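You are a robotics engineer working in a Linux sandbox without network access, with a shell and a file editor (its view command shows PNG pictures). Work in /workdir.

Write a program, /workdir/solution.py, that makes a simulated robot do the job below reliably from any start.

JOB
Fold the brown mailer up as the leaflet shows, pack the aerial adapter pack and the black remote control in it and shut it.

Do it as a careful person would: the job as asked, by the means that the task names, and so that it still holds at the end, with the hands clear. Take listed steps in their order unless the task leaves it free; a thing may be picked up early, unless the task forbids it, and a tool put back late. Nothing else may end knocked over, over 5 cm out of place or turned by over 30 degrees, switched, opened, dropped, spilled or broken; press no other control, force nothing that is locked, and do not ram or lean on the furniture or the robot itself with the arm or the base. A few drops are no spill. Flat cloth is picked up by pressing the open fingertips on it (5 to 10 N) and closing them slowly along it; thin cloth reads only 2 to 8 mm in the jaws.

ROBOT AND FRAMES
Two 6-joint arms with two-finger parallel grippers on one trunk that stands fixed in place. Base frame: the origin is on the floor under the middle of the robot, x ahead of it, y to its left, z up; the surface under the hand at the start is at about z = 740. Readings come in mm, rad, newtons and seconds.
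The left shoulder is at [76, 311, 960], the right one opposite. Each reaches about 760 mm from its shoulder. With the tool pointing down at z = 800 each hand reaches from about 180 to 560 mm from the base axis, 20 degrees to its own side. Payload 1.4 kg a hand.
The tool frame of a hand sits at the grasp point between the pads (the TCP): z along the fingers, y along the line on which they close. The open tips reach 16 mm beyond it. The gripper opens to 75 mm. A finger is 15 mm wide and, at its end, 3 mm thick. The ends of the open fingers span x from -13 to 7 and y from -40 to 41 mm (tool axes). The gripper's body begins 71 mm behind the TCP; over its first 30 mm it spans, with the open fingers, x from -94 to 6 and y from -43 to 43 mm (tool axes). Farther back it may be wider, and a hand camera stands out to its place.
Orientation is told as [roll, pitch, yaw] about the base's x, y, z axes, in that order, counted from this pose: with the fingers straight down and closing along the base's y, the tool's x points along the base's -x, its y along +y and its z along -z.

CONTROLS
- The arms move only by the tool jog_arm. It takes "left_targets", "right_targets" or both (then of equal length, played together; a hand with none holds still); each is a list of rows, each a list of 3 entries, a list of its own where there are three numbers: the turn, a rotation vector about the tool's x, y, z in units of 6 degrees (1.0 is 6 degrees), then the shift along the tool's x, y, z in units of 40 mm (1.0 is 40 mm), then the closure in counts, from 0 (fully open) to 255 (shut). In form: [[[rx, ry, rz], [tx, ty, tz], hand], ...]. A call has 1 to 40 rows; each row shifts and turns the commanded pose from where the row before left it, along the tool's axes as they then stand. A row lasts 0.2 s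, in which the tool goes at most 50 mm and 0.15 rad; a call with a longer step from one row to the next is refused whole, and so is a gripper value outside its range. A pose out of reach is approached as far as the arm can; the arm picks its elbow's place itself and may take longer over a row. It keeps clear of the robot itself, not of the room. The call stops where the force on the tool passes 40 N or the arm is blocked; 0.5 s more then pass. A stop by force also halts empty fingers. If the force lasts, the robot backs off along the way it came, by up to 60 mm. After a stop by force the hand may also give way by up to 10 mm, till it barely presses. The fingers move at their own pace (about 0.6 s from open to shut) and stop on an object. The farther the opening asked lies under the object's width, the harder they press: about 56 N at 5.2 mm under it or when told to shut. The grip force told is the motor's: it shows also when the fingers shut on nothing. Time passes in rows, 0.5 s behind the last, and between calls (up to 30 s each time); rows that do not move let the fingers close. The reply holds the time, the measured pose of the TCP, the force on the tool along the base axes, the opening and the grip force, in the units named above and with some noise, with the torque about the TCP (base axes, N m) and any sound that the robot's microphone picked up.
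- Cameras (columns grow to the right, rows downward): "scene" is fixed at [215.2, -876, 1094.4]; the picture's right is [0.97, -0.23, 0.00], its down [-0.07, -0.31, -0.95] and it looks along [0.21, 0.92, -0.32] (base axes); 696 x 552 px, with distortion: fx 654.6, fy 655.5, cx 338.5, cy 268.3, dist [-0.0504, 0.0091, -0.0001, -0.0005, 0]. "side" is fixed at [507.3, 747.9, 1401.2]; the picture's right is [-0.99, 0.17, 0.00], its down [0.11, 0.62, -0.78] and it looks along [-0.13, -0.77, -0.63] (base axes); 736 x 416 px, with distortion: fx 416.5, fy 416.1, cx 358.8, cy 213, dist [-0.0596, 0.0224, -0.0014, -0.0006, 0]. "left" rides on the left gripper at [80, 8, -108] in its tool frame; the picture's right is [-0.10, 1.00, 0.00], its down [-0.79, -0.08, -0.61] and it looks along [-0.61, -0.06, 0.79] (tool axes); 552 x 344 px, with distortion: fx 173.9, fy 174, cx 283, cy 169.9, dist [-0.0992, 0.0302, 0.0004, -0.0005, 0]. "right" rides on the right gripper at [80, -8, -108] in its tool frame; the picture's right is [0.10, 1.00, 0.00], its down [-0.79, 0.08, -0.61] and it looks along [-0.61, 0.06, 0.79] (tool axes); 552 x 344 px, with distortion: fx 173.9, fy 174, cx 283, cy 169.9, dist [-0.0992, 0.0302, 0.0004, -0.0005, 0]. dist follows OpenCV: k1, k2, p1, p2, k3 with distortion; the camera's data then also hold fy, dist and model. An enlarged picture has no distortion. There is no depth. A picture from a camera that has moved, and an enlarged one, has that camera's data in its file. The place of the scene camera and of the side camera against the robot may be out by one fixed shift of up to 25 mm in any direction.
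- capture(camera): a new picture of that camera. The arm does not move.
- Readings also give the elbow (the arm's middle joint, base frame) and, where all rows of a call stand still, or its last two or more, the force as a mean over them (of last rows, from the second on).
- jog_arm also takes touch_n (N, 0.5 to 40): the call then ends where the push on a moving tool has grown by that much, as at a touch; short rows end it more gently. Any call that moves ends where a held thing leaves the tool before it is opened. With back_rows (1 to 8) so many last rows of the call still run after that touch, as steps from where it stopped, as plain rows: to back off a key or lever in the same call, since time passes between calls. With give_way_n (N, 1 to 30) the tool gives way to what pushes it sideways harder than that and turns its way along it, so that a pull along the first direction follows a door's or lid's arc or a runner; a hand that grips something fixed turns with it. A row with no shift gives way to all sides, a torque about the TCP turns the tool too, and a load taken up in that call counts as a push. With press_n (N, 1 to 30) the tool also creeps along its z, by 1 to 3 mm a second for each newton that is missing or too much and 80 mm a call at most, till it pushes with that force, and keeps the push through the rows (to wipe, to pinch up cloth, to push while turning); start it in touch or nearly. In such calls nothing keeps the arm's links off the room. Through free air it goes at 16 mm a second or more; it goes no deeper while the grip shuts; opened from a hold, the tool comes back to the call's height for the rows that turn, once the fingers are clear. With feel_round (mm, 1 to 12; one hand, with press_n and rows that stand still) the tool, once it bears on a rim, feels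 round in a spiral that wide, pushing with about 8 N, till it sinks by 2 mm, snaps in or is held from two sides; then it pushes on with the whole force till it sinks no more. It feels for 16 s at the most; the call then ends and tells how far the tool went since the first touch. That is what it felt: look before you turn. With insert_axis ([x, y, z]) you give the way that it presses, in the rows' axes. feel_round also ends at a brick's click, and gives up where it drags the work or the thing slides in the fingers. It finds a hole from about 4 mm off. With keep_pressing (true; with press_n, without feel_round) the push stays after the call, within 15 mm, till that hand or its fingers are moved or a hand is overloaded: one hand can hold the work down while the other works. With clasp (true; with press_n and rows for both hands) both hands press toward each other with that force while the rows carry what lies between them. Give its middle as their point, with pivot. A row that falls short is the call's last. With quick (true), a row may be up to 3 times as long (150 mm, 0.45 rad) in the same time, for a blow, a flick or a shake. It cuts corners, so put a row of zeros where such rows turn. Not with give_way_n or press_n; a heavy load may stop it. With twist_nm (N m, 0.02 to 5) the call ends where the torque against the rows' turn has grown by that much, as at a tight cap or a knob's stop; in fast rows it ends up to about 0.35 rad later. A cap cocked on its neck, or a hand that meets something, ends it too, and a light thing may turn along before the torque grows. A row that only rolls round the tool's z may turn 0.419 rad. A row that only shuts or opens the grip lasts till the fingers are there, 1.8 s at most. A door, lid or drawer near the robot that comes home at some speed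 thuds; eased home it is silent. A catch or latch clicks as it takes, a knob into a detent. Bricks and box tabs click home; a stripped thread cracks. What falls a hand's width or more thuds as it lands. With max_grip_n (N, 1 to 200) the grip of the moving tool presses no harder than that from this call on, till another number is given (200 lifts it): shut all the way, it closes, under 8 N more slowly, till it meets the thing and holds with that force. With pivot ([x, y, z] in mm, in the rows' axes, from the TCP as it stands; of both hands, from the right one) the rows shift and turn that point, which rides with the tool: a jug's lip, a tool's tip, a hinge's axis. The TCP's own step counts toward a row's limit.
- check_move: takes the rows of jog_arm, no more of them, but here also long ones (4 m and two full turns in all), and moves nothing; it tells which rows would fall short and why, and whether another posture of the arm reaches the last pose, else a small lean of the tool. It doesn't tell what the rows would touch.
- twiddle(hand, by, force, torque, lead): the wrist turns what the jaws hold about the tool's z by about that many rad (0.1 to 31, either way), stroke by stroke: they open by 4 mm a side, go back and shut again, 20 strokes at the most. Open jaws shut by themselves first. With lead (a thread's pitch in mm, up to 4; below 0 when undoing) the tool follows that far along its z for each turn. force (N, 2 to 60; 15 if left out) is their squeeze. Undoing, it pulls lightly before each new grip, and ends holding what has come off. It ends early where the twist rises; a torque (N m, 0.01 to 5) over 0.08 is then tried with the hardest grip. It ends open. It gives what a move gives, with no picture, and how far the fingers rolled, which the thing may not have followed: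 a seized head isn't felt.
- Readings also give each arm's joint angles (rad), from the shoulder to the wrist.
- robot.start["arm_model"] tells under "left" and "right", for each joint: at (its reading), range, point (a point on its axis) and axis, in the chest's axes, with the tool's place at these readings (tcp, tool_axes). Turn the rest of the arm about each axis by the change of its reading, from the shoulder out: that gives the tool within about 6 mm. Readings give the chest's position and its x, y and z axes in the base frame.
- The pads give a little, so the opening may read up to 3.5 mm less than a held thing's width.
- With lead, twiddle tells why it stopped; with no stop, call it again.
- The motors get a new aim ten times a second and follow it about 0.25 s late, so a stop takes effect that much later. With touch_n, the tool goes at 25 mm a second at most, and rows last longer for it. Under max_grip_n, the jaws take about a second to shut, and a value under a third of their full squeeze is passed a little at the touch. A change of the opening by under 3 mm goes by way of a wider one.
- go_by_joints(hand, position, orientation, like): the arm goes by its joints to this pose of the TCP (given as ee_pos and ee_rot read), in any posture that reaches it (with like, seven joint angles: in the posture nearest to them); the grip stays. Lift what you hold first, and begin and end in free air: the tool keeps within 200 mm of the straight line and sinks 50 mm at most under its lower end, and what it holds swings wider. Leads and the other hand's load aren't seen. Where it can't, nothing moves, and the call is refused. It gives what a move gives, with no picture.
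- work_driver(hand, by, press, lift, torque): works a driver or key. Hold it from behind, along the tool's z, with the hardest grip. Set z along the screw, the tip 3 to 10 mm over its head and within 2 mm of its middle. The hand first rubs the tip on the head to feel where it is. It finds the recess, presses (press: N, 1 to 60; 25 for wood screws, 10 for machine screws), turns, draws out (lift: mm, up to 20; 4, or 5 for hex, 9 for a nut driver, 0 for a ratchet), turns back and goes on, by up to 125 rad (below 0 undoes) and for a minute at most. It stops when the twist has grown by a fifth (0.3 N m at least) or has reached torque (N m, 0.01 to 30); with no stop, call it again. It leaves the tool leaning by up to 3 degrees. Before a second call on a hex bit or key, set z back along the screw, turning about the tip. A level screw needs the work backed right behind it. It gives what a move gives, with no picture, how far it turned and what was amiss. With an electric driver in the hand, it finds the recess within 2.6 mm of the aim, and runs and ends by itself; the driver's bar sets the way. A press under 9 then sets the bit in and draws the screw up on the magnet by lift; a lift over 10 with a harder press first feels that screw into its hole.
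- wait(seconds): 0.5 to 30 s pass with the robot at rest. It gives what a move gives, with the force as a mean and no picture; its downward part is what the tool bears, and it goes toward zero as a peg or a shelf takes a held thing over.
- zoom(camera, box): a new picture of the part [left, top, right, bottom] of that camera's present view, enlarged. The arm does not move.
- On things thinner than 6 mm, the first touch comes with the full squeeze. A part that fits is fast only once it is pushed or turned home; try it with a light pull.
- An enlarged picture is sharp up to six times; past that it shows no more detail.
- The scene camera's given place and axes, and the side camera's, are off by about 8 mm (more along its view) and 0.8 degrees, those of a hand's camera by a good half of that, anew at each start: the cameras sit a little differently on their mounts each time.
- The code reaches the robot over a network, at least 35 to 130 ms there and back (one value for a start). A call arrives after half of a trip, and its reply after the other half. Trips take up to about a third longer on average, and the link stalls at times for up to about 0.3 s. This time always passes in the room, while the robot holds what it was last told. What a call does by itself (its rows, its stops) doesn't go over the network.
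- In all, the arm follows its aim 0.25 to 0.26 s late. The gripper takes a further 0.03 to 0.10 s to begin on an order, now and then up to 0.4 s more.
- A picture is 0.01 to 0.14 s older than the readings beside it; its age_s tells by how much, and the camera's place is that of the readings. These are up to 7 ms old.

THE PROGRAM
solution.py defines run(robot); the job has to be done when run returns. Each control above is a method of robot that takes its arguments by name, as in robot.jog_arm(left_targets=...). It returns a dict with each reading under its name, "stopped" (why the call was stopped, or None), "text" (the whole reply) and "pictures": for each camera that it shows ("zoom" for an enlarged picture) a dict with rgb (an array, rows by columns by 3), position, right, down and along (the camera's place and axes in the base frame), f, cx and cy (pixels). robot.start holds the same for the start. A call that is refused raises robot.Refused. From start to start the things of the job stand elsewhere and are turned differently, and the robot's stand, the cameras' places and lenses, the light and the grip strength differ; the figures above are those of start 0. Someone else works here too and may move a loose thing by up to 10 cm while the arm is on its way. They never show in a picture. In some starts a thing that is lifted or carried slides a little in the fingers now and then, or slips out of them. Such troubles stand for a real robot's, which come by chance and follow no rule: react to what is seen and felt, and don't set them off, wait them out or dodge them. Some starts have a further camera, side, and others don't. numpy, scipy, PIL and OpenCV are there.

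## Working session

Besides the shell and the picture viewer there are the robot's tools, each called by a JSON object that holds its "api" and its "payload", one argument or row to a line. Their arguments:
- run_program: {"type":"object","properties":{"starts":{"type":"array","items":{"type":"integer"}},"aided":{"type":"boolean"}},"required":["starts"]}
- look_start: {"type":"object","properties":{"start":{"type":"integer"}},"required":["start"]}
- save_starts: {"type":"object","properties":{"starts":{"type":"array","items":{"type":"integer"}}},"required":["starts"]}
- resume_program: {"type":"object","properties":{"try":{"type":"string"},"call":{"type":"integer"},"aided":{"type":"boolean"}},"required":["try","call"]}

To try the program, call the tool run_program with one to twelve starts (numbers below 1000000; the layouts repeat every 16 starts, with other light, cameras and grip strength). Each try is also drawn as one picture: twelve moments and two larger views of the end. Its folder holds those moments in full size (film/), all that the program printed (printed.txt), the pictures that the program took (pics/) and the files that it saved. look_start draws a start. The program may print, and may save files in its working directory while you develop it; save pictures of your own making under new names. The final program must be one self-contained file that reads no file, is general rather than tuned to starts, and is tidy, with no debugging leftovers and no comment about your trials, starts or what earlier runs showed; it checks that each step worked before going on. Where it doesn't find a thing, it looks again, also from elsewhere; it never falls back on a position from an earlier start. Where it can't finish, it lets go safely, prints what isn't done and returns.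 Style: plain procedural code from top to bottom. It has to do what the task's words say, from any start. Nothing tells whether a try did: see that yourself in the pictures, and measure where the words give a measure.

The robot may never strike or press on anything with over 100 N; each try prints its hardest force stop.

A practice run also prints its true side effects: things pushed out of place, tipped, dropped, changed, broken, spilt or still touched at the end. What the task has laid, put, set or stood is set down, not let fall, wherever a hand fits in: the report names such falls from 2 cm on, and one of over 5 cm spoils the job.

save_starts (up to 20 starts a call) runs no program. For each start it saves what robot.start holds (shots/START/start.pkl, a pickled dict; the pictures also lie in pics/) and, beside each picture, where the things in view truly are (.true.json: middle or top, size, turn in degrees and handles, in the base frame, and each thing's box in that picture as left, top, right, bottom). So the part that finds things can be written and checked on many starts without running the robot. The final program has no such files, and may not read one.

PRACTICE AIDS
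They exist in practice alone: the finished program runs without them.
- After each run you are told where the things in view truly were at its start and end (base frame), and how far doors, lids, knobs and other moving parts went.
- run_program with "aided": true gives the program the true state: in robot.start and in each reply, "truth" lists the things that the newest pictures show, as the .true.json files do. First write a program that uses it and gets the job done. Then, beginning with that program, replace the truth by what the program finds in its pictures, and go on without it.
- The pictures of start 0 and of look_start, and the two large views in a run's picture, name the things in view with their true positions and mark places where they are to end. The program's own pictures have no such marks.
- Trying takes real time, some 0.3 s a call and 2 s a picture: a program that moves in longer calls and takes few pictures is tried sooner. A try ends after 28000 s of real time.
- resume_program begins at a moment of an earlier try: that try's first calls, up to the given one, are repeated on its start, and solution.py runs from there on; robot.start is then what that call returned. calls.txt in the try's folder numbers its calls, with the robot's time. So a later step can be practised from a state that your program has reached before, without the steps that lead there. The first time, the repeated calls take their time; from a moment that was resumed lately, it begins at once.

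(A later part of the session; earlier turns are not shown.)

{"api": "run_program", "payload": {
  "starts": [17,18,19,21,24,22,29,30,31],
  "aided": true
}}

```text
start 17: the program ran to its end; ended at 622 s after 284 calls; force stops 0; side effects: none; picture: runs/082_start17/film.png
truly, at the start (base frame, mm): brown mailer middle [410.0, -27.0, 741.0], turned -64.0 degrees; aerial adapter pack middle [354.0, -286.0, 750.0], turned -69.0 degrees; brown mailer inside top [413.0, -25.0, 743.0], turned -64.0 degrees; black remote control middle [441.0, 231.0, 749.0], turned 148.0 degrees; brown mailer right front ear middle [381.0, -168.0, 741.0], turned to -0.0 degrees (shut 90.0, open 0.0); brown mailer front wall middle [330.0, -64.0, 741.0], turned to 0.0 degrees (shut 90.0, open 0.0); brown mailer right outer wall middle [463.0, -139.0, 741.0], turned to -0.0 degrees (shut 90.0, open 0.0); brown mailer right wall top middle [478.0, -171.0, 741.0], turned to 0.0 degrees (shut 90.0, open 0.0); brown mailer right inner wall middle [493.0, -202.0, 741.0], turned to 0.0 degrees (shut 90.0, open 0.0); brown mailer right back ear middle [537.0, -93.0, 741.0], turned to 0.0 degrees (shut 90.0, open 0.0); brown mailer back wall middle [489.0, 11.0, 741.0], turned to -0.0 degrees (shut 90.0, open 0.0); brown mailer left front ear middle [282.0, 40.0, 741.0], turned to -0.0 degrees (shut 90.0, open 0.0); brown mailer left outer wall middle [356.0, 86.0, 741.0], turned to -0.0 degrees (shut 90.0, open 0.0); brown mailer right lid wing middle [613.0, -46.0, 741.0], turned to 0.0 degrees (shut 90.0, open 0.0); brown mailer left wall top middle [341.0, 118.0, 741.0], turned to 0.0 degrees (shut 90.0, open 0.0); brown mailer left back ear middle [438.0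, 115.0, 741.0], turned to 0.0 degrees (shut 90.0, open 0.0)
truly, at the end (base frame, mm): brown mailer middle [441.0, 29.0, 741.0], turned -86.0 degrees; aerial adapter pack middle [443.0, 1.0, 753.0], turned 5.0 degrees; brown mailer inside top [445.0, 29.0, 743.0], turned -86.0 degrees; black remote control middle [444.0, 63.0, 752.0], turned 94.0 degrees; brown mailer left wall top middle [434.0, 119.0, 805.0], turned to 89.5 degrees (shut 90.0, open 0.0); brown mailer left front ear middle [402.0, 117.0, 772.0], turned to 89.5 degrees (shut 90.0, open 0.0); brown mailer left outer wall middle [434.0, 122.0, 773.0], turned to 89.6 degrees (shut 90.0, open 0.0); brown mailer left inner wall middle [434.0, 115.0, 774.0], turned to 89.9 degrees (shut 90.0, open 0.0); brown mailer left lid wing middle [438.0, 106.0, 780.0], turned to 103.3 degrees (shut 90.0, open 0.0); brown mailer left back ear middle [466.0, 121.0, 772.0], turned to 89.5 degrees (shut 90.0, open 0.0); brown mailer right wall top middle [447.0, -61.0, 805.0], turned to 89.8 degrees (shut 90.0, open 0.0); brown mailer right front ear middle [415.0, -63.0, 772.0], turned to 89.5 degrees (shut 90.0, open 0.0); brown mailer right outer wall middle [447.0, -64.0, 773.0], turned to 89.6 degrees (shut 90.0, open 0.0); brown mailer right inner wall middle [447.0, -57.0, 774.0], turned to 89.5 degrees (shut 90.0, open 0.0); brown mailer right lid wing middle [449.0, -47.0, 780.0], turned to 103.2 degrees (shut 90.0, open 0.0); brown mailer lid middle [442.0, 29.0, 802.0], turned to 92.7 degrees (shut 90.0, open 0.0)
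truly, parts that move: brown mailer right front ear turns from 90 (shut) to 0 (open) degrees: -0 at the start, -19.1 to 172 on the way, 89.5 at the end; brown mailer front wall turns from 90 (shut) to 0 (open) degrees: 0 at the start, 0 to 146.2 on the way, 88.9 at the end; brown mailer right outer wall turns from 90 (shut) to 0 (open) degrees: -0 at the start, -0 to 90.4 on the way, 89.6 at the end; brown mailer right wall top turns from 90 (shut) to 0 (open) degrees: 0 at the start, -0.1 to 90.8 on the way, 89.8 at the end; brown mailer right inner wall turns from 90 (shut) to 0 (open) degrees: 0 at the start, 0 to 111.5 on the way, 89.5 at the end; brown mailer right back ear turns from 90 (shut) to 0 (open) degrees: 0 at the start, -55.2 to 172 on the way, 89.5 at the end; brown mailer back wall turns from 90 (shut) to 0 (open) degrees: -0 at the start, -0 to 152.2 on the way, 89.7 at the end; brown mailer left front ear turns from 90 (shut) to 0 (open) degrees: -0 at the start, -19.1 to 172 on the way, 89.5 at the end

start 18: the program ran to its end; ended at 615 s after 272 calls; force stops 0; side effects: none; picture: runs/082_start18/film.png
truly, at the start (base frame, mm): brown mailer middle [319.0, 28.0, 741.0], turned -71.0 degrees; aerial adapter pack middle [335.0, -336.0, 750.0], turned -42.0 degrees; brown mailer inside top [323.0, 29.0, 743.0], turned -71.0 degrees; black remote control middle [403.0, 321.0, 749.0], turned -102.0 degrees; brown mailer right front ear middle [276.0, -110.0, 741.0], turned to -0.0 degrees (shut 90.0, open 0.0); brown mailer front wall middle [237.0, -1.0, 741.0], turned to 0.0 degrees (shut 90.0, open 0.0); brown mailer right outer wall middle [361.0, -90.0, 741.0], turned to -0.0 degrees (shut 90.0, open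 0.0); brown mailer right wall top middle [372.0, -123.0, 741.0], turned to 0.0 degrees (shut 90.0, open 0.0); brown mailer right inner wall middle [384.0, -156.0, 741.0], turned to 0.0 degrees (shut 90.0, open 0.0); brown mailer right back ear middle [439.0, -52.0, 741.0], turned to 0.0 degrees (shut 90.0, open 0.0); brown mailer back wall middle [403.0, 57.0, 741.0], turned to -0.0 degrees (shut 90.0, open 0.0); brown mailer left front ear middle [200.0, 107.0, 741.0], turned to -0.0 degrees (shut 90.0, open 0.0); brown mailer left outer wall middle [278.0, 146.0, 741.0], turned to -0.0 degrees (shut 90.0, open 0.0); brown mailer left inner wall middle [255.0, 211.0, 741.0], turned to 0.0 degrees (shut 90.0, open 0.0); brown mailer left wall top middle [267.0, 178.0, 741.0], turned to 0.0 degrees (shut 90.0, open 0.0); brown mailer right lid wing middle [519.0, -14.0, 741.0], turned to 0.0 degrees (shut 90.0, open 0.0)
truly, at the end (base frame, mm): brown mailer middle [441.0, 35.0, 741.0], turned -84.0 degrees; aerial adapter pack middle [442.0, 4.0, 753.0], turned 6.0 degrees; brown mailer inside top [445.0, 36.0, 743.0], turned -84.0 degrees; black remote control middle [438.0, 69.0, 752.0], turned -85.0 degrees; brown mailer left wall top middle [432.0, 125.0, 805.0], turned to 88.4 degrees (shut 90.0, open 0.0); brown mailer left front ear middle [401.0, 122.0, 772.0], turned to 89.5 degrees (shut 90.0, open 0.0); brown mailer left outer wall middle [432.0, 128.0, 773.0], turned to 89.6 degrees (shut 90.0, open 0.0); brown mailer left inner wall middle [433.0, 121.0, 774.0], turned to 90.9 degrees (shut 90.0, open 0.0); brown mailer left lid wing middle [437.0, 112.0, 780.0], turned to 103.3 degrees (shut 90.0, open 0.0); brown mailer left back ear middle [464.0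, 128.0, 772.0], turned to 89.5 degrees (shut 90.0, open 0.0); brown mailer right wall top middle [450.0, -54.0, 805.0], turned to 90.4 degrees (shut 90.0, open 0.0); brown mailer lid middle [444.0, 36.0, 802.0], turned to 93.7 degrees (shut 90.0, open 0.0); brown mailer right front ear middle [419.0, -58.0, 772.0], turned to 89.5 degrees (shut 90.0, open 0.0); brown mailer right outer wall middle [451.0, -58.0, 773.0], turned to 89.6 degrees (shut 90.0, open 0.0); brown mailer right inner wall middle [450.0, -51.0, 773.0], turned to 88.9 degrees (shut 90.0, open 0.0); brown mailer front wall middle [385.0, 30.0, 773.0], turned to 89.4 degrees (shut 90.0, open 0.0)
truly, parts that move: brown mailer right front ear turns from 90 (shut) to 0 (open) degrees: -0 at the start, -45.7 to 172 on the way, 89.5 at the end; brown mailer front wall turns from 90 (shut) to 0 (open) degrees: 0 at the start, 0 to 154 on the way, 89.4 at the end; brown mailer right outer wall turns from 90 (shut) to 0 (open) degrees: -0 at the start, -0 to 90.1 on the way, 89.6 at the end; brown mailer right wall top turns from 90 (shut) to 0 (open) degrees: 0 at the start, 0 to 90.8 on the way, 90.4 at the end; brown mailer right inner wall turns from 90 (shut) to 0 (open) degrees: 0 at the start, 0 to 106.8 on the way, 88.9 at the end; brown mailer right back ear turns from 90 (shut) to 0 (open) degrees: 0 at the start, -75.3 to 172 on the way, 89.5 at the end; brown mailer back wall turns from 90 (shut) to 0 (open) degrees: -0 at the start, -0 to 160.4 on the way, 88.7 at the end; brown mailer left front ear turns from 90 (shut) to 0 (open) degrees: -0 at the start, -45.7 to 172 on the way, 89.5 at the end

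start 19: the program ran to its end; ended at 155 s after 75 calls; force stops 0; side effects: none; picture: runs/082_start19/film.png
truly, at the start (base frame, mm): brown mailer middle [461.0, -92.0, 741.0], turned 106.0 degrees; aerial adapter pack middle [422.0, -440.0, 750.0], turned -89.0 degrees; brown mailer inside top [458.0, -93.0, 743.0], turned 106.0 degrees; black remote control middle [381.0, 302.0, 749.0], turned -77.0 degrees; brown mailer left lid wing middle [322.0, -241.0, 741.0], turned to 0.0 degrees (shut 90.0, open 0.0); brown mailer lid middle [294.0, -140.0, 741.0], turned to -0.0 degrees (shut 90.0, open 0.0); brown mailer left back ear middle [410.0, -226.0, 741.0], turned to 0.0 degrees (shut 90.0, open 0.0); brown mailer back wall middle [377.0, -116.0, 741.0], turned to -0.0 degrees (shut 90.0, open 0.0); brown mailer tuck flap middle [214.0, -163.0, 741.0], turned to -0.0 degrees (shut 90.0, open 0.0); brown mailer left outer wall middle [496.0, -212.0, 741.0], turned to -0.0 degrees (shut 90.0, open 0.0); brown mailer right lid wing middle [264.0, -39.0, 741.0], turned to 0.0 degrees (shut 90.0, open 0.0); brown mailer left wall top middle [505.0, -246.0, 741.0], turned to 0.0 degrees (shut 90.0, open 0.0); brown mailer right back ear middle [346.0, -5.0, 741.0], turned to 0.0 degrees (shut 90.0, open 0.0); brown mailer left inner wall middle [515.0, -278.0, 741.0], turned to 0.0 degrees (shut 90.0, open 0.0); brown mailer left front ear middle [576.0, -179.0, 741.0], turned to -0.0 degrees (shut 90.0, open 0.0); brown mailer right outer wall middle [427.0, 28.0, 741.0], turned to -0.0 degrees (shut 90.0, open 0.0)
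truly, at the end (base frame, mm): brown mailer middle [350.0, 65.0, 742.0], turned 166.0 degrees; aerial adapter pack middle [422.0, -440.0, 750.0], turned -89.0 degrees; brown mailer inside top [349.0, 61.0, 743.0], turned 166.0 degrees; black remote control middle [407.0, 432.0, 749.0], turned -90.0 degrees; brown mailer lid middle [332.0, -10.0, 858.0], turned to -1.3 degrees (shut 90.0, open 0.0); brown mailer right lid wing middle [230.0, 16.0, 858.0], turned to 1.1 degrees (shut 90.0, open 0.0); brown mailer front wall middle [364.0, 121.0, 773.0], turned to 87.7 degrees (shut 90.0, open 0.0); brown mailer back wall middle [336.0, 5.0, 773.0], turned to 80.7 degrees (shut 90.0, open 0.0); brown mailer right front ear middle [255.0, 155.0, 771.0], turned to -18.0 degrees (shut 90.0, open 0.0); brown mailer right back ear middle [226.0, 16.0, 769.0], turned to -38.5 degrees (shut 90.0, open 0.0); brown mailer right outer wall middle [229.0, 94.0, 741.0], turned to -0.1 degrees (shut 90.0, open 0.0); brown mailer left front ear middle [476.0, 101.0, 771.0], turned to -18.0 degrees (shut 90.0, open 0.0); brown mailer right wall top middle [195.0, 103.0, 741.0], turned to -0.2 degrees (shut 90.0, open 0.0); brown mailer tuck flap middle [328.0, -24.0, 939.0], turned to 0.7 degrees (shut 90.0, open 0.0); brown mailer right inner wall middle [162.0, 111.0, 741.0], turned to 0.2 degrees (shut 90.0, open 0.0); brown mailer left lid wing middle [434.0, -35.0, 858.0], turned to 0.2 degrees (shut 90.0, open 0.0)
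truly, parts that move: brown mailer left lid wing turns from 90 (shut) to 0 (open) degrees: 0 at the start, 0 to 0.2 on the way, 0.2 at the end; brown mailer lid turns from 90 (shut) to 0 (open) degrees: -0 at the start, -11 to 33.4 on the way, -1.3 at the end; brown mailer left back ear turns from 90 (shut) to 0 (open) degrees: 0 at the start, -51.1 to 0.2 on the way, -33.2 at the end; brown mailer back wall turns from 90 (shut) to 0 (open) degrees: -0 at the start, -0 to 151.7 on the way, 80.7 at the end; brown mailer tuck flap turns from 90 (shut) to 0 (open) degrees: -0 at the start, -0 to 0.9 on the way, 0.7 at the end; brown mailer left outer wall turns from 90 (shut) to 0 (open) degrees: -0 at the start, -0 to 0.1 on the way, 0 at the end; brown mailer right lid wing turns from 90 (shut) to 0 (open) degrees: 0 at the start, 0 to 3.4 on the way, 1.1 at the end; brown mailer left wall top turns from 90 (shut) to 0 (open) degrees: 0 at the start, 0 to 0 on the way, 0 at the end

start 21: the program ran to its end; ended at 544 s after 253 calls; force stops 0; side effects: none; picture: runs/082_start21/film.png
truly, at the start (base frame, mm): brown mailer middle [462.0, -77.0, 741.0], turned 151.0 degrees; aerial adapter pack middle [400.0, -526.0, 750.0], turned 163.0 degrees; brown mailer inside top [460.0, -81.0, 743.0], turned 151.0 degrees; black remote control middle [489.0, 159.0, 749.0], turned 107.0 degrees; brown mailer tuck flap middle [336.0, -301.0, 741.0], turned to -0.0 degrees (shut 90.0, open 0.0); brown mailer right lid wing middle [285.0, -178.0, 741.0], turned to 0.0 degrees (shut 90.0, open 0.0); brown mailer lid middle [377.0, -229.0, 741.0], turned to -0.0 degrees (shut 90.0, open 0.0); brown mailer back wall middle [419.0, -154.0,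 741.0], turned to -0.0 degrees (shut 90.0, open 0.0); brown mailer right back ear middle [320.0, -96.0, 741.0], turned to 0.0 degrees (shut 90.0, open 0.0); brown mailer left lid wing middle [468.0, -281.0, 741.0], turned to 0.0 degrees (shut 90.0, open 0.0); brown mailer left back ear middle [520.0, -209.0, 741.0], turned to 0.0 degrees (shut 90.0, open 0.0); brown mailer right outer wall middle [353.0, -16.0, 741.0], turned to -0.0 degrees (shut 90.0, open 0.0); brown mailer right wall top middle [323.0, 1.0, 741.0], turned to 0.0 degrees (shut 90.0, open 0.0); brown mailer right inner wall middle [293.0, 18.0, 741.0], turned to 0.0 degrees (shut 90.0, open 0.0); brown mailer left outer wall middle [571.0, -139.0, 741.0], turned to -0.0 degrees (shut 90.0, open 0.0); brown mailer left wall top middle [602.0, -156.0, 741.0], turned to 0.0 degrees (shut 90.0, open 0.0)
truly, at the end (base frame, mm): brown mailer middle [440.0, 46.0, 741.0], turned -85.0 degrees; aerial adapter pack middle [447.0, 16.0, 753.0], turned -175.0 degrees; brown mailer inside top [444.0, 46.0, 743.0], turned -85.0 degrees; black remote control middle [440.0, 77.0, 752.0], turned 95.0 degrees; brown mailer left wall top middle [431.0, 136.0, 805.0], turned to 89.8 degrees (shut 90.0, open 0.0); brown mailer left front ear middle [399.0, 133.0, 772.0], turned to 89.5 degrees (shut 90.0, open 0.0); brown mailer left outer wall middle [431.0, 139.0, 773.0], turned to 89.6 degrees (shut 90.0, open 0.0); brown mailer left inner wall middle [431.0, 132.0, 774.0], turned to 89.5 degrees (shut 90.0, open 0.0); brown mailer left lid wing middle [434.0, 122.0, 780.0], turned to 103.3 degrees (shut 90.0, open 0.0); brown mailer left back ear middle [462.0, 139.0, 772.0], turned to 89.5 degrees (shut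 90.0, open 0.0); brown mailer right wall top middle [448.0, -44.0, 805.0], turned to 88.8 degrees (shut 90.0, open 0.0); brown mailer lid middle [441.0, 46.0, 802.0], turned to 92.2 degrees (shut 90.0, open 0.0); brown mailer right front ear middle [416.0, -47.0, 772.0], turned to 89.5 degrees (shut 90.0, open 0.0); brown mailer right outer wall middle [448.0, -47.0, 773.0], turned to 89.6 degrees (shut 90.0, open 0.0); brown mailer front wall middle [382.0, 40.0, 773.0], turned to 88.4 degrees (shut 90.0, open 0.0); brown mailer tuck flap middle [386.0, 41.0, 772.0], turned to 87.2 degrees (shut 90.0, open 0.0)
truly, parts that move: brown mailer tuck flap turns from 90 (shut) to 0 (open) degrees: -0 at the start, -0 to 115.2 on the way, 87.2 at the end; brown mailer right lid wing turns from 90 (shut) to 0 (open) degrees: 0 at the start, 0 to 172 on the way, 103.1 at the end; brown mailer lid turns from 90 (shut) to 0 (open) degrees: -0 at the start, -21.2 to 92.3 on the way, 92.2 at the end; brown mailer back wall turns from 90 (shut) to 0 (open) degrees: -0 at the start, -0 to 160.5 on the way, 90.2 at the end; brown mailer right back ear turns from 90 (shut) to 0 (open) degrees: 0 at the start, -75.9 to 172 on the way, 89.5 at the end; brown mailer left lid wing turns from 90 (shut) to 0 (open) degrees: 0 at the start, 0 to 172 on the way, 103.3 at the end; brown mailer left back ear turns from 90 (shut) to 0 (open) degrees: 0 at the start, -75.9 to 172 on the way, 89.5 at the end; brown mailer right outer wall turns from 90 (shut) to 0 (open) degrees: -0 at the start, -0 to 90 on the way, 89.6 at the end

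start 24: the program ran to its end; ended at 583 s after 259 calls; force stops 0; side effects: none; picture: runs/082_start24/film.png
truly, at the start (base frame, mm): brown mailer middle [386.0, -33.0, 741.0], turned 15.0 degrees; aerial adapter pack middle [444.0, -325.0, 750.0], turned -4.0 degrees; brown mailer inside top [385.0, -30.0, 743.0], turned 15.0 degrees; black remote control middle [373.0, 340.0, 749.0], turned -91.0 degrees; brown mailer lid middle [340.0, 135.0, 741.0], turned to -0.0 degrees (shut 90.0, open 0.0); brown mailer left lid wing middle [238.0, 107.0, 741.0], turned to 0.0 degrees (shut 90.0, open 0.0); brown mailer tuck flap middle [318.0, 215.0, 741.0], turned to -0.0 degrees (shut 90.0, open 0.0); brown mailer back wall middle [363.0, 52.0, 741.0], turned to -0.0 degrees (shut 90.0, open 0.0); brown mailer left back ear middle [252.0, 20.0, 741.0], turned to 0.0 degrees (shut 90.0, open 0.0); brown mailer right lid wing middle [441.0, 163.0, 741.0], turned to 0.0 degrees (shut 90.0, open 0.0); brown mailer right back ear middle [474.0, 81.0, 741.0], turned to 0.0 degrees (shut 90.0, open 0.0); brown mailer left outer wall middle [265.0, -66.0, 741.0], turned to -0.0 degrees (shut 90.0, open 0.0); brown mailer left wall top middle [232.0, -76.0, 741.0], turned to 0.0 degrees (shut 90.0, open 0.0); brown mailer right outer wall middle [506.0, 0.0, 741.0], turned to -0.0 degrees (shut 90.0, open 0.0); brown mailer left inner wall middle [199.0, -85.0, 741.0], turned to 0.0 degrees (shut 90.0, open 0.0); brown mailer right wall top middle [540.0, 9.0, 741.0], turned to 0.0 degrees (shut 90.0, open 0.0)
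truly, at the end (base frame, mm): brown mailer middle [444.0, 37.0, 741.0], turned -85.0 degrees; brown mailer inside top [448.0, 38.0, 743.0], turned -85.0 degrees; black remote control middle [448.0, 72.0, 752.0], turned -85.0 degrees; brown mailer left wall top middle [436.0, 127.0, 805.0], turned to 89.8 degrees (shut 90.0, open 0.0); brown mailer left front ear middle [404.0, 124.0, 772.0], turned to 89.5 degrees (shut 90.0, open 0.0); brown mailer left outer wall middle [436.0, 130.0, 773.0], turned to 89.6 degrees (shut 90.0, open 0.0); brown mailer left inner wall middle [437.0, 123.0, 774.0], turned to 89.5 degrees (shut 90.0, open 0.0); brown mailer left lid wing middle [438.0, 114.0, 780.0], turned to 103.3 degrees (shut 90.0, open 0.0); brown mailer left back ear middle [467.0, 130.0, 771.0], turned to 89.5 degrees (shut 90.0, open 0.0); brown mailer right wall top middle [453.0, -53.0, 805.0], turned to 90.2 degrees (shut 90.0, open 0.0); brown mailer lid middle [445.0, 37.0, 802.0], turned to 91.3 degrees (shut 90.0, open 0.0); brown mailer right front ear middle [421.0, -56.0, 772.0], turned to 89.5 degrees (shut 90.0, open 0.0); brown mailer right outer wall middle [453.0, -56.0, 773.0], turned to 89.6 degrees (shut 90.0, open 0.0); brown mailer right inner wall middle [452.0, -49.0, 774.0], turned to 89.2 degrees (shut 90.0, open 0.0); brown mailer front wall middle [388.0, 32.0, 773.0], turned to 88.6 degrees (shut 90.0, open 0.0); brown mailer tuck flap middle [391.0, 32.0, 772.0], turned to 88.3 degrees (shut 90.0, open 0.0)
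truly, parts that move: brown mailer lid turns from 90 (shut) to 0 (open) degrees: -0 at the start, -20.8 to 91.3 on the way, 91.3 at the end; brown mailer left lid wing turns from 90 (shut) to 0 (open) degrees: 0 at the start, 0 to 172 on the way, 103.3 at the end; brown mailer tuck flap turns from 90 (shut) to 0 (open) degrees: -0 at the start, -0 to 115.2 on the way, 88.3 at the end; brown mailer back wall turns from 90 (shut) to 0 (open) degrees: -0 at the start, -0 to 159.9 on the way, 91.1 at the end; brown mailer left back ear turns from 90 (shut) to 0 (open) degrees: 0 at the start, -73.7 to 172 on the way, 89.5 at the end; brown mailer right lid wing turns from 90 (shut) to 0 (open) degrees: 0 at the start, 0 to 172 on the way, 103.2 at the end; brown mailer right back ear turns from 90 (shut) to 0 (open) degrees: 0 at the start, -73.7 to 172 on the way, 89.5 at the end; brown mailer left outer wall turns from 90 (shut) to 0 (open) degrees: -0 at the start, -0 to 90.3 on the way, 89.6 at the end

start 22: the program ran to its end; ended at 281 s after 117 calls; force stops 0; side effects: none; picture: runs/082_start22/film.png
truly, at the start (base frame, mm): brown mailer middle [345.0, -54.0, 741.0], turned -180.0 degrees; aerial adapter pack middle [312.0, -479.0, 750.0], turned 7.0 degrees; brown mailer inside top [345.0, -58.0, 743.0], turned -180.0 degrees; black remote control middle [257.0, 230.0, 749.0], turned -63.0 degrees; brown mailer right front ear middle [230.0, 32.0, 741.0], turned to -0.0 degrees (shut 90.0, open 0.0); brown mailer front wall middle [344.0, 34.0, 741.0], turned to 0.0 degrees (shut 90.0, open 0.0); brown mailer right outer wall middle [220.0, -55.0, 741.0], turned to -0.0 degrees (shut 90.0, open 0.0); brown mailer tuck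 flap middle [347.0, -311.0, 741.0], turned to -0.0 degrees (shut 90.0, open 0.0); brown mailer right wall top middle [185.0, -55.0, 741.0], turned to -0.0 degrees (shut 90.0, open 0.0); brown mailer lid middle [346.0, -228.0, 741.0], turned to -0.0 degrees (shut 90.0, open 0.0); brown mailer right inner wall middle [151.0, -55.0, 741.0], turned to -0.0 degrees (shut 90.0, open 0.0); brown mailer right lid wing middle [241.0, -229.0, 741.0], turned to 0.0 degrees (shut 90.0, open 0.0); brown mailer right back ear middle [231.0, -141.0, 741.0], turned to 0.0 degrees (shut 90.0, open 0.0); brown mailer left lid wing middle [451.0, -228.0, 741.0], turned to 0.0 degrees (shut 90.0, open 0.0); brown mailer back wall middle [346.0, -142.0, 741.0], turned to -0.0 degrees (shut 90.0, open 0.0); brown mailer left front ear middle [459.0, 33.0, 741.0], turned to -0.0 degrees (shut 90.0, open 0.0)
truly, at the end (base frame, mm): brown mailer middle [345.0, 4.0, 741.0], turned 169.0 degrees; aerial adapter pack middle [399.0, -420.0, 750.0], turned 0.0 degrees; brown mailer inside top [345.0, 1.0, 743.0], turned 169.0 degrees; black remote control middle [405.0, 426.0, 749.0], turned -90.0 degrees; brown mailer tuck flap middle [329.0, -75.0, 941.0], turned to 0.5 degrees (shut 90.0, open 0.0); brown mailer left lid wing middle [435.0, -85.0, 859.0], turned to 0.2 degrees (shut 90.0, open 0.0); brown mailer lid middle [331.0, -64.0, 859.0], turned to -1.6 degrees (shut 90.0, open 0.0); brown mailer left back ear middle [439.0, -90.0, 770.0], turned to -35.2 degrees (shut 90.0, open 0.0); brown mailer front wall middle [356.0, 57.0, 773.0], turned to 95.7 degrees (shut 90.0, open 0.0); brown mailer back wall middle [333.0, -54.0, 773.0], turned to 84.1 degrees (shut 90.0, open 0.0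); brown mailer right front ear middle [252.0, 94.0, 773.0], turned to -39.9 degrees (shut 90.0, open 0.0); brown mailer right lid wing middle [228.0, -43.0, 859.0], turned to 0.8 degrees (shut 90.0, open 0.0); brown mailer left front ear middle [466.0, 51.0, 773.0], turned to -39.1 degrees (shut 90.0, open 0.0); brown mailer right back ear middle [222.0, -45.0, 770.0], turned to -33.7 degrees (shut 90.0, open 0.0); brown mailer left outer wall middle [468.0, -20.0, 741.0], turned to -0.0 degrees (shut 90.0, open 0.0); brown mailer left wall top middle [502.0, -27.0, 742.0], turned to 0.0 degrees (shut 90.0, open 0.0)
truly, parts that move: brown mailer right front ear turns from 90 (shut) to 0 (open) degrees: -0 at the start, -72.2 to -0 on the way, -39.9 at the end; brown mailer front wall turns from 90 (shut) to 0 (open) degrees: 0 at the start, -0.3 to 160.8 on the way, 95.7 at the end; brown mailer right outer wall turns from 90 (shut) to 0 (open) degrees: -0 at the start, -0 to 0.6 on the way, 0 at the end; brown mailer tuck flap turns from 90 (shut) to 0 (open) degrees: -0 at the start, -0 to 0.9 on the way, 0.5 at the end; brown mailer right wall top turns from 90 (shut) to 0 (open) degrees: -0 at the start, -0.1 to -0 on the way, -0.1 at the end; brown mailer lid turns from 90 (shut) to 0 (open) degrees: -0 at the start, -23 to 33.3 on the way, -1.6 at the end; brown mailer right inner wall turns from 90 (shut) to 0 (open) degrees: -0 at the start, -0 to -0 on the way, -0 at the end; brown mailer right lid wing turns from 90 (shut) to 0 (open) degrees: 0 at the start, 0 to 5.7 on the way, 0.8 at the end

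start 29: the program ran to its end; ended at 479 s after 227 calls; force stops 0; side effects: kit remote was dropped, not set down; black remote control was let fall 6 cm into its place; picture: runs/082_start29/film.png
truly, at the start (base frame, mm): brown mailer middle [414.0, -37.0, 741.0], turned -101.0 degrees; aerial adapter pack middle [419.0, -401.0, 750.0], turned 83.0 degrees; brown mailer inside top [418.0, -37.0, 743.0], turned -101.0 degrees; black remote control middle [520.0, 355.0, 749.0], turned 134.0 degrees; brown mailer left front ear middle [351.0, 93.0, 741.0], turned to -0.0 degrees (shut 90.0, open 0.0); brown mailer left wall top middle [445.0, 120.0, 741.0], turned to 0.0 degrees (shut 90.0, open 0.0); brown mailer left inner wall middle [452.0, 154.0, 741.0], turned to 0.0 degrees (shut 90.0, open 0.0); brown mailer right front ear middle [307.0, -133.0, 741.0], turned to -0.0 degrees (shut 90.0, open 0.0); brown mailer left outer wall middle [438.0, 86.0, 741.0], turned to -0.0 degrees (shut 90.0, open 0.0); brown mailer right outer wall middle [390.0, -159.0, 741.0], turned to -0.0 degrees (shut 90.0, open 0.0); brown mailer right wall top middle [383.0, -193.0, 741.0], turned to 0.0 degrees (shut 90.0, open 0.0); brown mailer front wall middle [328.0, -20.0, 741.0], turned to 0.0 degrees (shut 90.0, open 0.0); brown mailer right inner wall middle [377.0, -227.0, 741.0], turned to 0.0 degrees (shut 90.0, open 0.0); brown mailer left back ear middle [521.0, 59.0, 741.0], turned to 0.0 degrees (shut 90.0, open 0.0); brown mailer right back ear middle [477.0, -166.0, 741.0], turned to 0.0 degrees (shut 90.0, open 0.0); brown mailer back wall middle [501.0, -54.0, 741.0], turned to -0.0 degrees (shut 90.0, open 0.0)
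truly, at the end (base frame, mm): brown mailer middle [454.0, 180.0, 741.0], turned -80.0 degrees; aerial adapter pack middle [428.0, -27.0, 750.0], turned -173.0 degrees; brown mailer inside top [458.0, 180.0, 743.0], turned -80.0 degrees; black remote control middle [376.0, 405.0, 749.0], turned -76.0 degrees; brown mailer tuck flap middle [490.0, 186.0, 941.0], turned to -0.2 degrees (shut 90.0, open 0.0); brown mailer lid middle [501.0, 188.0, 859.0], turned to 7.8 degrees (shut 90.0, open 0.0); brown mailer left lid wing middle [484.0, 291.0, 859.0], turned to 0.2 degrees (shut 90.0, open 0.0); brown mailer left wall top middle [439.0, 269.0, 805.0], turned to 88.2 degrees (shut 90.0, open 0.0); brown mailer front wall middle [399.0, 170.0, 773.0], turned to 90.7 degrees (shut 90.0, open 0.0); brown mailer left front ear middle [408.0, 263.0, 771.0], turned to 89.5 degrees (shut 90.0, open 0.0); brown mailer left inner wall middle [440.0, 265.0, 774.0], turned to 91.1 degrees (shut 90.0, open 0.0); brown mailer left outer wall middle [438.0, 272.0, 773.0], turned to 89.6 degrees (shut 90.0, open 0.0); brown mailer left back ear middle [470.0, 274.0, 771.0], turned to 89.5 degrees (shut 90.0, open 0.0); brown mailer right lid wing middle [518.0, 84.0, 859.0], turned to 1.4 degrees (shut 90.0, open 0.0); brown mailer back wall middle [509.0, 189.0, 773.0], turned to 90.5 degrees (shut 90.0, open 0.0); brown mailer right front ear middle [438.0, 87.0, 771.0], turned to 93.5 degrees (shut 90.0, open 0.0)
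truly, parts that move: brown mailer left front ear turns from 90 (shut) to 0 (open) degrees: -0 at the start, -19.9 to 172 on the way, 89.5 at the end; brown mailer left wall top turns from 90 (shut) to 0 (open) degrees: 0 at the start, -0.1 to 89.6 on the way, 88.2 at the end; brown mailer left inner wall turns from 90 (shut) to 0 (open) degrees: 0 at the start, -0.1 to 111.1 on the way, 91.1 at the end; brown mailer right front ear turns from 90 (shut) to 0 (open) degrees: -0 at the start, -19.9 to 172 on the way, 93.5 at the end; brown mailer left outer wall turns from 90 (shut) to 0 (open) degrees: -0 at the start, -0 to 90 on the way, 89.6 at the end; brown mailer right outer wall turns from 90 (shut) to 0 (open) degrees: -0 at the start, -0 to 77.4 on the way, 41.7 at the end; brown mailer right wall top turns from 90 (shut) to 0 (open) degrees: 0 at the start, -9.5 to 6.9 on the way, -0.9 at the end; brown mailer front wall turns from 90 (shut) to 0 (open) degrees: 0 at the start, 0 to 146.7 on the way, 90.7 at the end

start 30: the program ran to its end; ended at 559 s after 262 calls; force stops 0; side effects: none; picture: runs/082_start30/film.png
truly, at the start (base frame, mm): brown mailer middle [355.0, -57.0, 741.0], turned 44.0 degrees; aerial adapter pack middle [488.0, -237.0, 750.0], turned -8.0 degrees; brown mailer inside top [353.0, -54.0, 743.0], turned 44.0 degrees; black remote control middle [441.0, 274.0, 749.0], turned -105.0 degrees; brown mailer right lid wing middle [310.0, 142.0, 741.0], turned to 0.0 degrees (shut 90.0, open 0.0); brown mailer right back ear middle [378.0, 85.0, 741.0], turned to 0.0 degrees (shut 90.0, open 0.0); brown mailer lid middle [234.0, 69.0, 741.0], turned to -0.0 degrees (shut 90.0, open 0.0); brown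 mailer back wall middle [294.0, 6.0, 741.0], turned to -0.0 degrees (shut 90.0, open 0.0); brown mailer tuck flap middle [177.0, 128.0, 741.0], turned to -0.0 degrees (shut 90.0, open 0.0); brown mailer right outer wall middle [445.0, 30.0, 741.0], turned to -0.0 degrees (shut 90.0, open 0.0); brown mailer right wall top middle [471.0, 54.0, 741.0], turned to 0.0 degrees (shut 90.0, open 0.0); brown mailer right inner wall middle [495.0, 78.0, 741.0], turned to 0.0 degrees (shut 90.0, open 0.0); brown mailer left lid wing middle [158.0, -4.0, 741.0], turned to 0.0 degrees (shut 90.0, open 0.0); brown mailer left back ear middle [212.0, -74.0, 741.0], turned to 0.0 degrees (shut 90.0, open 0.0); brown mailer right front ear middle [498.0, -40.0, 741.0], turned to -0.0 degrees (shut 90.0, open 0.0); brown mailer front wall middle [416.0, -120.0, 741.0], turned to 0.0 degrees (shut 90.0, open 0.0)
truly, at the end (base frame, mm): brown mailer middle [445.0, 39.0, 741.0], turned -86.0 degrees; aerial adapter pack middle [451.0, 11.0, 753.0], turned 6.0 degrees; brown mailer inside top [449.0, 39.0, 743.0], turned -86.0 degrees; black remote control middle [448.0, 72.0, 752.0], turned -86.0 degrees; brown mailer left wall top middle [439.0, 129.0, 805.0], turned to 89.4 degrees (shut 90.0, open 0.0); brown mailer left front ear middle [407.0, 127.0, 772.0], turned to 89.5 degrees (shut 90.0, open 0.0); brown mailer left outer wall middle [438.0, 132.0, 773.0], turned to 89.6 degrees (shut 90.0, open 0.0); brown mailer left inner wall middle [439.0, 125.0, 774.0], turned to 90.0 degrees (shut 90.0, open 0.0); brown mailer left lid wing middle [442.0, 116.0, 780.0], turned to 103.3 degrees (shut 90.0, open 0.0); brown mailer left back ear middle [470.0, 131.0, 772.0], turned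 to 89.5 degrees (shut 90.0, open 0.0); brown mailer right wall top middle [451.0, -51.0, 805.0], turned to 89.1 degrees (shut 90.0, open 0.0); brown mailer right front ear middle [420.0, -53.0, 772.0], turned to 89.5 degrees (shut 90.0, open 0.0); brown mailer lid middle [447.0, 39.0, 802.0], turned to 92.6 degrees (shut 90.0, open 0.0); brown mailer right outer wall middle [452.0, -54.0, 773.0], turned to 89.6 degrees (shut 90.0, open 0.0); brown mailer right inner wall middle [451.0, -47.0, 774.0], turned to 90.2 degrees (shut 90.0, open 0.0); brown mailer front wall middle [388.0, 35.0, 773.0], turned to 89.3 degrees (shut 90.0, open 0.0)
truly, parts that move: brown mailer right lid wing turns from 90 (shut) to 0 (open) degrees: 0 at the start, 0 to 172 on the way, 103.2 at the end; brown mailer right back ear turns from 90 (shut) to 0 (open) degrees: 0 at the start, -75.1 to 172 on the way, 89.5 at the end; brown mailer lid turns from 90 (shut) to 0 (open) degrees: -0 at the start, -20.8 to 92.7 on the way, 92.6 at the end; brown mailer back wall turns from 90 (shut) to 0 (open) degrees: -0 at the start, -0 to 160.3 on the way, 89.8 at the end; brown mailer tuck flap turns from 90 (shut) to 0 (open) degrees: -0 at the start, -0 to 115.2 on the way, 86.8 at the end; brown mailer right outer wall turns from 90 (shut) to 0 (open) degrees: -0 at the start, -0 to 90.4 on the way, 89.6 at the end; brown mailer right wall top turns from 90 (shut) to 0 (open) degrees: 0 at the start, 0 to 89.8 on the way, 89.1 at the end; brown mailer right inner wall turns from 90 (shut) to 0 (open) degrees: 0 at the start, 0 to 111.3 on the way, 90.2 at the end

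start 31: the program ran to its end; ended at 304 s after 131 calls; force stops 0; side effects: none; picture: runs/082_start31/film.png
truly, at the start (base frame, mm): brown mailer middle [297.0, -20.0, 741.0], turned -88.0 degrees; aerial adapter pack middle [283.0, -416.0, 750.0], turned 65.0 degrees; brown mailer inside top [301.0, -20.0, 743.0], turned -88.0 degrees; black remote control middle [354.0, 287.0, 749.0], turned -84.0 degrees; brown mailer left outer wall middle [292.0, 105.0, 741.0], turned to -0.0 degrees (shut 90.0, open 0.0); brown mailer left front ear middle [206.0, 91.0, 741.0], turned to -0.0 degrees (shut 90.0, open 0.0); brown mailer left wall top middle [290.0, 140.0, 741.0], turned to 0.0 degrees (shut 90.0, open 0.0); brown mailer right wall top middle [304.0, -179.0, 741.0], turned to 0.0 degrees (shut 90.0, open 0.0); brown mailer left inner wall middle [289.0, 174.0, 741.0], turned to 0.0 degrees (shut 90.0, open 0.0); brown mailer right inner wall middle [306.0, -214.0, 741.0], turned to 0.0 degrees (shut 90.0, open 0.0); brown mailer right outer wall middle [303.0, -145.0, 741.0], turned to -0.0 degrees (shut 90.0, open 0.0); brown mailer front wall middle [210.0, -24.0, 741.0], turned to 0.0 degrees (shut 90.0, open 0.0); brown mailer left back ear middle [379.0, 99.0, 741.0], turned to 0.0 degrees (shut 90.0, open 0.0); brown mailer right front ear middle [216.0, -138.0, 741.0], turned to -0.0 degrees (shut 90.0, open 0.0); brown mailer back wall middle [385.0, -16.0, 741.0], turned to -0.0 degrees (shut 90.0, open 0.0); brown mailer right back ear middle [389.0, -131.0, 741.0], turned to 0.0 degrees (shut 90.0, open 0.0)
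truly, at the end (base frame, mm): brown mailer middle [374.0, 1.0, 741.0], turned 20.0 degrees; aerial adapter pack middle [401.0, -425.0, 750.0], turned 1.0 degrees; brown mailer inside top [372.0, 5.0, 743.0], turned 20.0 degrees; black remote control middle [400.0, 426.0, 749.0], turned -90.0 degrees; brown mailer tuck flap middle [343.0, 85.0, 939.0], turned to 0.6 degrees (shut 90.0, open 0.0); brown mailer right lid wing middle [447.0, 107.0, 858.0], turned to 0.3 degrees (shut 90.0, open 0.0); brown mailer lid middle [348.0, 71.0, 858.0], turned to -2.1 degrees (shut 90.0, open 0.0); brown mailer right back ear middle [454.0, 108.0, 770.0], turned to -29.6 degrees (shut 90.0, open 0.0); brown mailer left front ear middle [293.0, -101.0, 772.0], turned to -34.7 degrees (shut 90.0, open 0.0); brown mailer back wall middle [353.0, 58.0, 773.0], turned to 81.9 degrees (shut 90.0, open 0.0); brown mailer front wall middle [392.0, -50.0, 773.0], turned to 93.7 degrees (shut 90.0, open 0.0); brown mailer left lid wing middle [249.0, 35.0, 858.0], turned to 1.0 degrees (shut 90.0, open 0.0); brown mailer right front ear middle [501.0, -26.0, 772.0], turned to -34.6 degrees (shut 90.0, open 0.0); brown mailer right outer wall middle [491.0, 43.0, 742.0], turned to 0.0 degrees (shut 90.0, open 0.0); brown mailer left back ear middle [244.0, 31.0, 770.0], turned to -28.1 degrees (shut 90.0, open 0.0); brown mailer right wall top middle [524.0, 55.0, 742.0], turned to 0.1 degrees (shut 90.0, open 0.0)
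truly, parts that move: brown mailer left outer wall turns from 90 (shut) to 0 (open) degrees: -0 at the start, -0 to 0.6 on the way, 0 at the end; brown mailer left front ear turns from 90 (shut) to 0 (open) degrees: -0 at the start, -67.9 to 0.2 on the way, -34.7 at the end; brown mailer left wall top turns from 90 (shut) to 0 (open) degrees: 0 at the start, 0 to 0 on the way, 0 at the end; brown mailer right wall top turns from 90 (shut) to 0 (open) degrees: 0 at the start, 0 to 0.2 on the way, 0.1 at the end; brown mailer left inner wall turns from 90 (shut) to 0 (open) degrees: 0 at the start, 0 to 0 on the way, 0 at the end; brown mailer right inner wall turns from 90 (shut) to 0 (open) degrees: 0 at the start, 0 to 0.1 on the way, 0.1 at the end; brown mailer right outer wall turns from 90 (shut) to 0 (open) degrees: -0 at the start, -0 to 0.1 on the way, 0 at the end; brown mailer front wall turns from 90 (shut) to 0 (open) degrees: 0 at the start, 0 to 160.9 on the way, 93.7 at the end
```

```bash
cd /workdir; cat > w/g.sh <<'EOF'
#!/bin/bash
# g.sh run start 'from-regex' 'to-regex' [width]: compact part of a log
sed -n "/$3/,/$4/p" /workdir/runs/$1_start$2/log.txt | sed 's/backE/bE/g; s/frontE/fE/g; s/outer/o/g; s/inner/i/g; s/\[ */[/g; s/  */ /g; s/,z0,t0//; s/w0g[0-9]*//g' | cut -c1-${5:-170}
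EOF
chmod +x w/g.sh; for s in 17 18 19 21 24 22 29 30 31; do echo "== $s"; w/g.sh 082 $s "MARK placed" "MARK front" | grep "^over\|stop:\|SEEN\|EXC\|^front\|^back\|^at 136\|^lifted" | grep -v "^over.*[0-9] 1[0-9][0-9]\]F\|^over.* 2[0-9][0-9]\]F" | sed 's/ t=[0-9]*//; s/[bf]E[+-]=[-0-9]*\(([-+0-9]*)\)*//g' | cut -c1-140; done
```

```text
== 17
at 136 L[6 10 48]F[1 -1 7] off0,0,-0 back=134
 stop: stopped in row 23 (left hand): the arm was blocked; the commanded pose is now the measured one
over L[4 -10 38]F[-1 2 2] off-1,-9,2 back=149   lid=-7
back L[-3 136 59]F[0 0 0] R[-2 -99 78]F[1 -1 0] off-1,-9,2 back=88   lid=0
SEEN back drift-1,-9,2 at 408,-90,5 err-1.4,-0.5,-0.2 sh0.89 back=88(+1)
at 136 R[52 -21 32]F[2 -1 5] off1,4,0 front=136  
lifted L[-51 10 89]F[1 -1 0] off1,4,0 
 stop: row 10 (row 10: the arm would meet the other arm; short by 4.0 mm and 0.017 rad)
over R[49 -13 32]F[-2 -1 3] off-3,11,0 front=137  
front R[50 -135 57]F[-2 0 0] off-3,24,4,z1,t0 front=82  
SEEN front drift-3,24,4 at 401,-57,9 err-1.3,-0.7,-0.2 sh0.89 back=83(+0) front=82(+33) 
== 18
at 136 L[0 24 34]F[2 1 5] off0,0,0 back=135  
over L[-5 17 12]F[0 7 26] off0,0,0 back=160   lid=-22
back L[-4 134 57]F[0 0 -1] R[-2 -99 80]F[2 -1 -1] off0,0,0 back=90   lid=-3
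SEEN back drift0,0,0 at 396,-85,-1 err-1.0,-0.2,-0.1 sh0.92 back=90(+0) 
at 136 R[53 -24 31]F[-1 -2 5] off-0,2,1  front=135
lifted L[-51 9 89]F[-1 1 -1] off-0,2,1 
over R[48 -20 13]F[2 -4 30] off-0,2,1 front=150  
front R[50 -134 60]F[-1 1 0] off-4,22,6,z1,t0 front=87  
SEEN front drift-4,22,6 at 392,-53,5 err-1.6,-0.9,-1.0 sh0.90 back=84(-0) front=87(-18)
at 136 R[47 -24 27]F[1 -2 4] off2,1,1 front=141  
lifted L[-51 9 89]F[-1 -1 -1] off2,1,1 
over R[43 -21 11]F[1 -4 29] off2,1,1 front=154  
front R[50 -133 59]F[0 0 -1] off3,21,4,z1,t0 back=83 front=91  
SEEN front drift3,21,4 at 392,-33,8 err-0.2,-0.6,-0.2 sh0.93 back=83(-1) front=91(+8)
== 19
at 136 R[-6 10 49]F[1 -2 7] off0,0,-1 back=134
 stop: stopped in row 23 (right hand): the arm was blocked; the commanded pose is now the measured one
over L[19 -30 -1]F[-1 -4 25] R[-3 -17 40]F[1 1 2] off1,-16,-3 back=148   lid=-4
back L[1 -99 78]F[1 2 -1] R[2 134 59]F[-1 0 -1] off1,-16,-3 back=89   lid=-0
SEEN back drift1,-16,-3 at 360,86,172 err1.2,0.6,0.1 sh0.97 back=89(+0) 
at 136 L[-52 -26 31]F[-3 -3 5] off2,-2,-1 front=137  
lifted R[51 10 88]F[-1 -2 0] off2,-2,-1 
over L[-47 -20 15]F[-1 -5 30] off2,-1,-1 front=152  
front L[-51 -134 58]F[3 2 -1] off5,18,-6,z1,t0 front=88  
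EXC Trouble('the right hand does not reach [348. 77. 1013.]') ['fold_front_wall:must(move({holder: over + [own_side(holder, 330, 3', 'move:r
== 21
at 136 R[1 22 35]F[-1 1 5] off0,0,0 back=135
over R[5 14 14]F[-1 4 26] off0,0,0 back=160   lid=-21
back L[3 -100 77]F[0 0 -1] R[1 134 58]F[0 -1 -1] off0,0,0 back=90   lid=-3
SEEN back drift0,0,0 at 391,84,-178 err1.2,-0.2,-0.1 sh0.89 back=90(+1) 
at 136 L[-50 -22 33]F[-2 -2 5] off0,2,1 front=135
lifted R[50 11 87]F[-1 -3 -1] off0,2,1  
over L[-45 -16 15]F[-1 -4 29] off0,2,0 front=151  
front L[-48 -134 58]F[-2 -1 -1] off2,14,-3 front=88  
SEEN front drift2,14,-3 at 389,60,179 err1.3,-1.3,0.3 sh0.96 back=84(-0) front=88(+20) 
== 24
at 136 L[-1 24 33]F[1 2 5] off1,-2,-1 back=135
over L[-6 17 12]F[1 4 25] off1,-2,-1 back=160   lid=-21
back L[-2 135 59]F[0 0 0] R[-3 -99 78]F[2 0 -2] off1,-2,-1 back=89   lid=-1
SEEN back drift1,-2,-1 at 405,-87,-3 err-1.2,-1.0,0.4 sh0.90 back=89(+1) 
at 136 R[50 -24 29]F[2 -1 4] off-3,8,-2 front=132
lifted L[-49 10 88]F[3 -4 0] off-3,8,-2 
over R[44 -20 10]F[1 -4 29] off-3,8,-2 front=149  
front R[49 -134 59]F[-1 2 1] off-4,28,3,z1,t0 front=86  
SEEN front drift-4,28,3 at 401,-50,0 err-1.1,-1.5,0.0 sh0.89 back=82(-0) front=86(+25) 
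== 22
at 136 R[-2 23 36]F[3 4 7] off-0,0,-0 back=136   lid=17
over R[0 17 11]F[2 7 29] off-0,0,-0 back=161   lid=-23
back L[3 -97 80]F[0 0 0] R[1 134 57]F[-1 0 -1] off-0,0,-0 back=92   lid=-1
SEEN back drift0,0,-0 at 358,87,180 err0.7,0.6,0.1 sh0.93 back=92(+0) 
at 136 L[-52 -25 30]F[0 -1 5] off2,2,1 front=135
lifted R[51 10 87]F[-3 -4 -1] off2,2,1 
over L[-47 -21 14]F[0 -6 30] off2,3,1 front=151  
front L[-51 -133 59]F[1 0 0] off5,23,-2 front=87  
SEEN front drift5,23,-2 at 352,53,178 err0.1,0.4,-0.0 sh0.84 back=85(+0) front=87(-20) 
at 136 L[-48 -25 27]F[-3 -2 2] off-0,-0,0 front=141
lifted R[50 10 88]F[-1 -2 0] off-0,-0,0  
over L[-44 -22 10]F[0 -6 29] off-0,-0,0 front=158  
front L[-51 -135 59]F[1 -1 1] off1,16,-3,z1,t0 front=92  
SEEN front drift1,16,-3 at 350,37,175 err0.4,0.9,0.0 sh0.86 back=85(-0) front=92(-28) 
at 136 L[-47 -23 24]F[0 -2 3] off-0,-1,-0 front=146
lifted R[52 9 86]F[-1 -1 0] off-0,-1,-0 
over L[-44 -21 9]F[2 -6 31] off-0,-1,-1 front=161  
front L[-51 -134 59]F[1 0 0] off0,15,-4 back=84 front=95  
SEEN front drift0,15,-4 at 348,21,171 err0.1,0.1,1.1 sh0.90 back=84(-0) front=95(-32) 
at 136 L[-47 -23 24]F[1 -1 4] off-0,-0,-1 front=147
lifted R[50 10 87]F[-1 1 0] off-0,-0,-1 
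over L[-44 -21 10]F[2 -6 31] off-0,-0,-1 front=161  
front L[-50 -134 58]F[2 1 0] off1,19,-3 front=96  
SEEN front drift1,19,-3 at 344,2,169 err-1.3,-1.1,-0.3 sh0.89 back=84(-1) front=96(-35) 
EXC Trouble('the front wall does not stay upright') ['run:try: main(robot)', 'main:lay_out();fold_walls();fold_sides();pack_things();', 'fol
== 29
at 136 R[3 24 31]F[-1 1 4] off-1,-2,-0 back=133
over R[10 21 14]F[-2 4 26] off-1,-2,-0 back=148   lid=-2
back L[1 -99 77]F[-2 -1 -1] R[2 135 58]F[0 -1 -1] off-1,-2,-0 back=85   lid=9
SEEN back drift-1,-2,-0 at 409,75,-178 err1.4,0.0,0.8 sh0.94 back=85(+1) 
at 136 L[-54 -22 31]F[1 -2 6] off-4,0,-4 front=135
lifted R[49 11 88]F[0 -1 -1] off-4,0,-4  
 stop: row 11 (row 11: the arm would meet the other arm; short by 6.0 mm and 0.035 rad)
over L[-52 -13 30]F[-1 -1 2] off-2,8,-4 front=139  
front L[-51 -134 58]F[2 2 1] off2,21,-7 front=82  
SEEN front drift2,21,-7 at 407,44,176 err-0.4,-0.5,0.7 sh0.80 back=70(+3) front=82(+33)  
== 30
at 136 L[-1 24 34]F[1 0 5] off0,-1,-0 back=135
over L[-6 16 12]F[1 5 26] off0,-1,-0 back=160   lid=-21
back L[-2 134 57]F[0 0 0] R[-2 -100 79]F[1 1 -1] off0,-1,-0 back=90   lid=-2
SEEN back drift0,-1,-0 at 383,-80,-3 err-0.5,0.6,0.1 sh0.83 back=90(+0) 
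at 136 R[51 -24 31]F[0 -3 5] off-1,1,-0 front=136  
lifted L[-49 13 87]F[3 -4 0] off-1,1,-0 
over R[45 -20 13]F[0 -6 29] off-1,1,1 front=151  
front R[50 -134 57]F[0 0 0] off-3,15,4 front=88  
SEEN front drift-3,15,4 at 381,-54,1 err0.0,-0.1,-0.6 sh0.73 back=84(-0) front=88(+24) 
== 31
at 136 L[0 27 31]F[1 2 6] off0,0,-0 back=135
over L[-5 21 11]F[0 3 26] off0,0,-0 back=159   lid=-20
back L[-1 136 58]F[0 0 0] R[-3 -100 77]F[-2 1 0] off0,0,-0 back=89   lid=-2
SEEN back drift0,0,-0 at 387,-84,1 err-1.4,-0.4,0.1 sh0.88 back=89(+1) 
at 136 R[52 -23 32]F[0 -3 5] off2,1,1 front=135  
lifted L[-50 11 87]F[1 -3 0] off2,1,1 
over R[48 -18 13]F[0 -5 29] off2,1,1 front=151  
front R[50 -135 57]F[2 -2 -2] off-1,19,5,z1,t0 front=88  
SEEN front drift-1,19,5 at 384,-55,6 err-1.1,-1.4,-0.4 sh0.76 back=83(-1) front=88(-17)
at 136 R[48 -24 26]F[-2 -2 6] off1,1,0 front=142  
lifted L[-50 13 86]F[-1 3 0] off1,1,0 
over R[45 -20 9]F[1 -4 28] off1,1,0 front=158  
front R[52 -135 56]F[1 0 -1] off2,22,4 front=92  
SEEN front drift2,22,4 at 383,-34,10 err-1.8,-0.6,-0.2 sh0.80 back=83(-1) front=92(-25) 
at 136 R[48 -22 24]F[1 -2 5] off2,1,0 front=147  
lifted L[-50 12 86]F[-2 1 -1] off2,1,0 
 stop: row 11 (row 11: the arm would meet the other arm; short by 6.0 mm and 0.017 rad)
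over R[46 -14 21]F[1 -1 4] off-0,6,0 front=153  
front R[50 -135 58]F[0 1 0] off1,18,4 front=93  
SEEN front drift1,18,4 at 379,-17,14 err-1.8,0.1,0.2 sh0.79 back=82(-1) front=93(-27) 
at 136 R[47 -23 23]F[1 -1 5] off2,-0,-0 front=147  
lifted L[-50 11 88]F[0 0 0] off2,-0,-0 
 stop: row 10 (row 10: the arm would meet the other arm; short by 9.0 mm and 0.035 rad)
over R[46 -16 22]F[0 -2 3] off1,3,1 front=153  
front R[51 -135 58]F[-3 2 1] off1,19,6 back=82 front=94  
SEEN front drift1,19,6 at 374,1,20 err-1.1,-0.3,-0.4 sh0.83 back=82(-1) front=94(-29) 
EXC Trouble('the front wall does not stay upright') ['run:try: main(robot)', 'main:lay_out();fold_walls();fold_sides();pack_things();', 'fol
```

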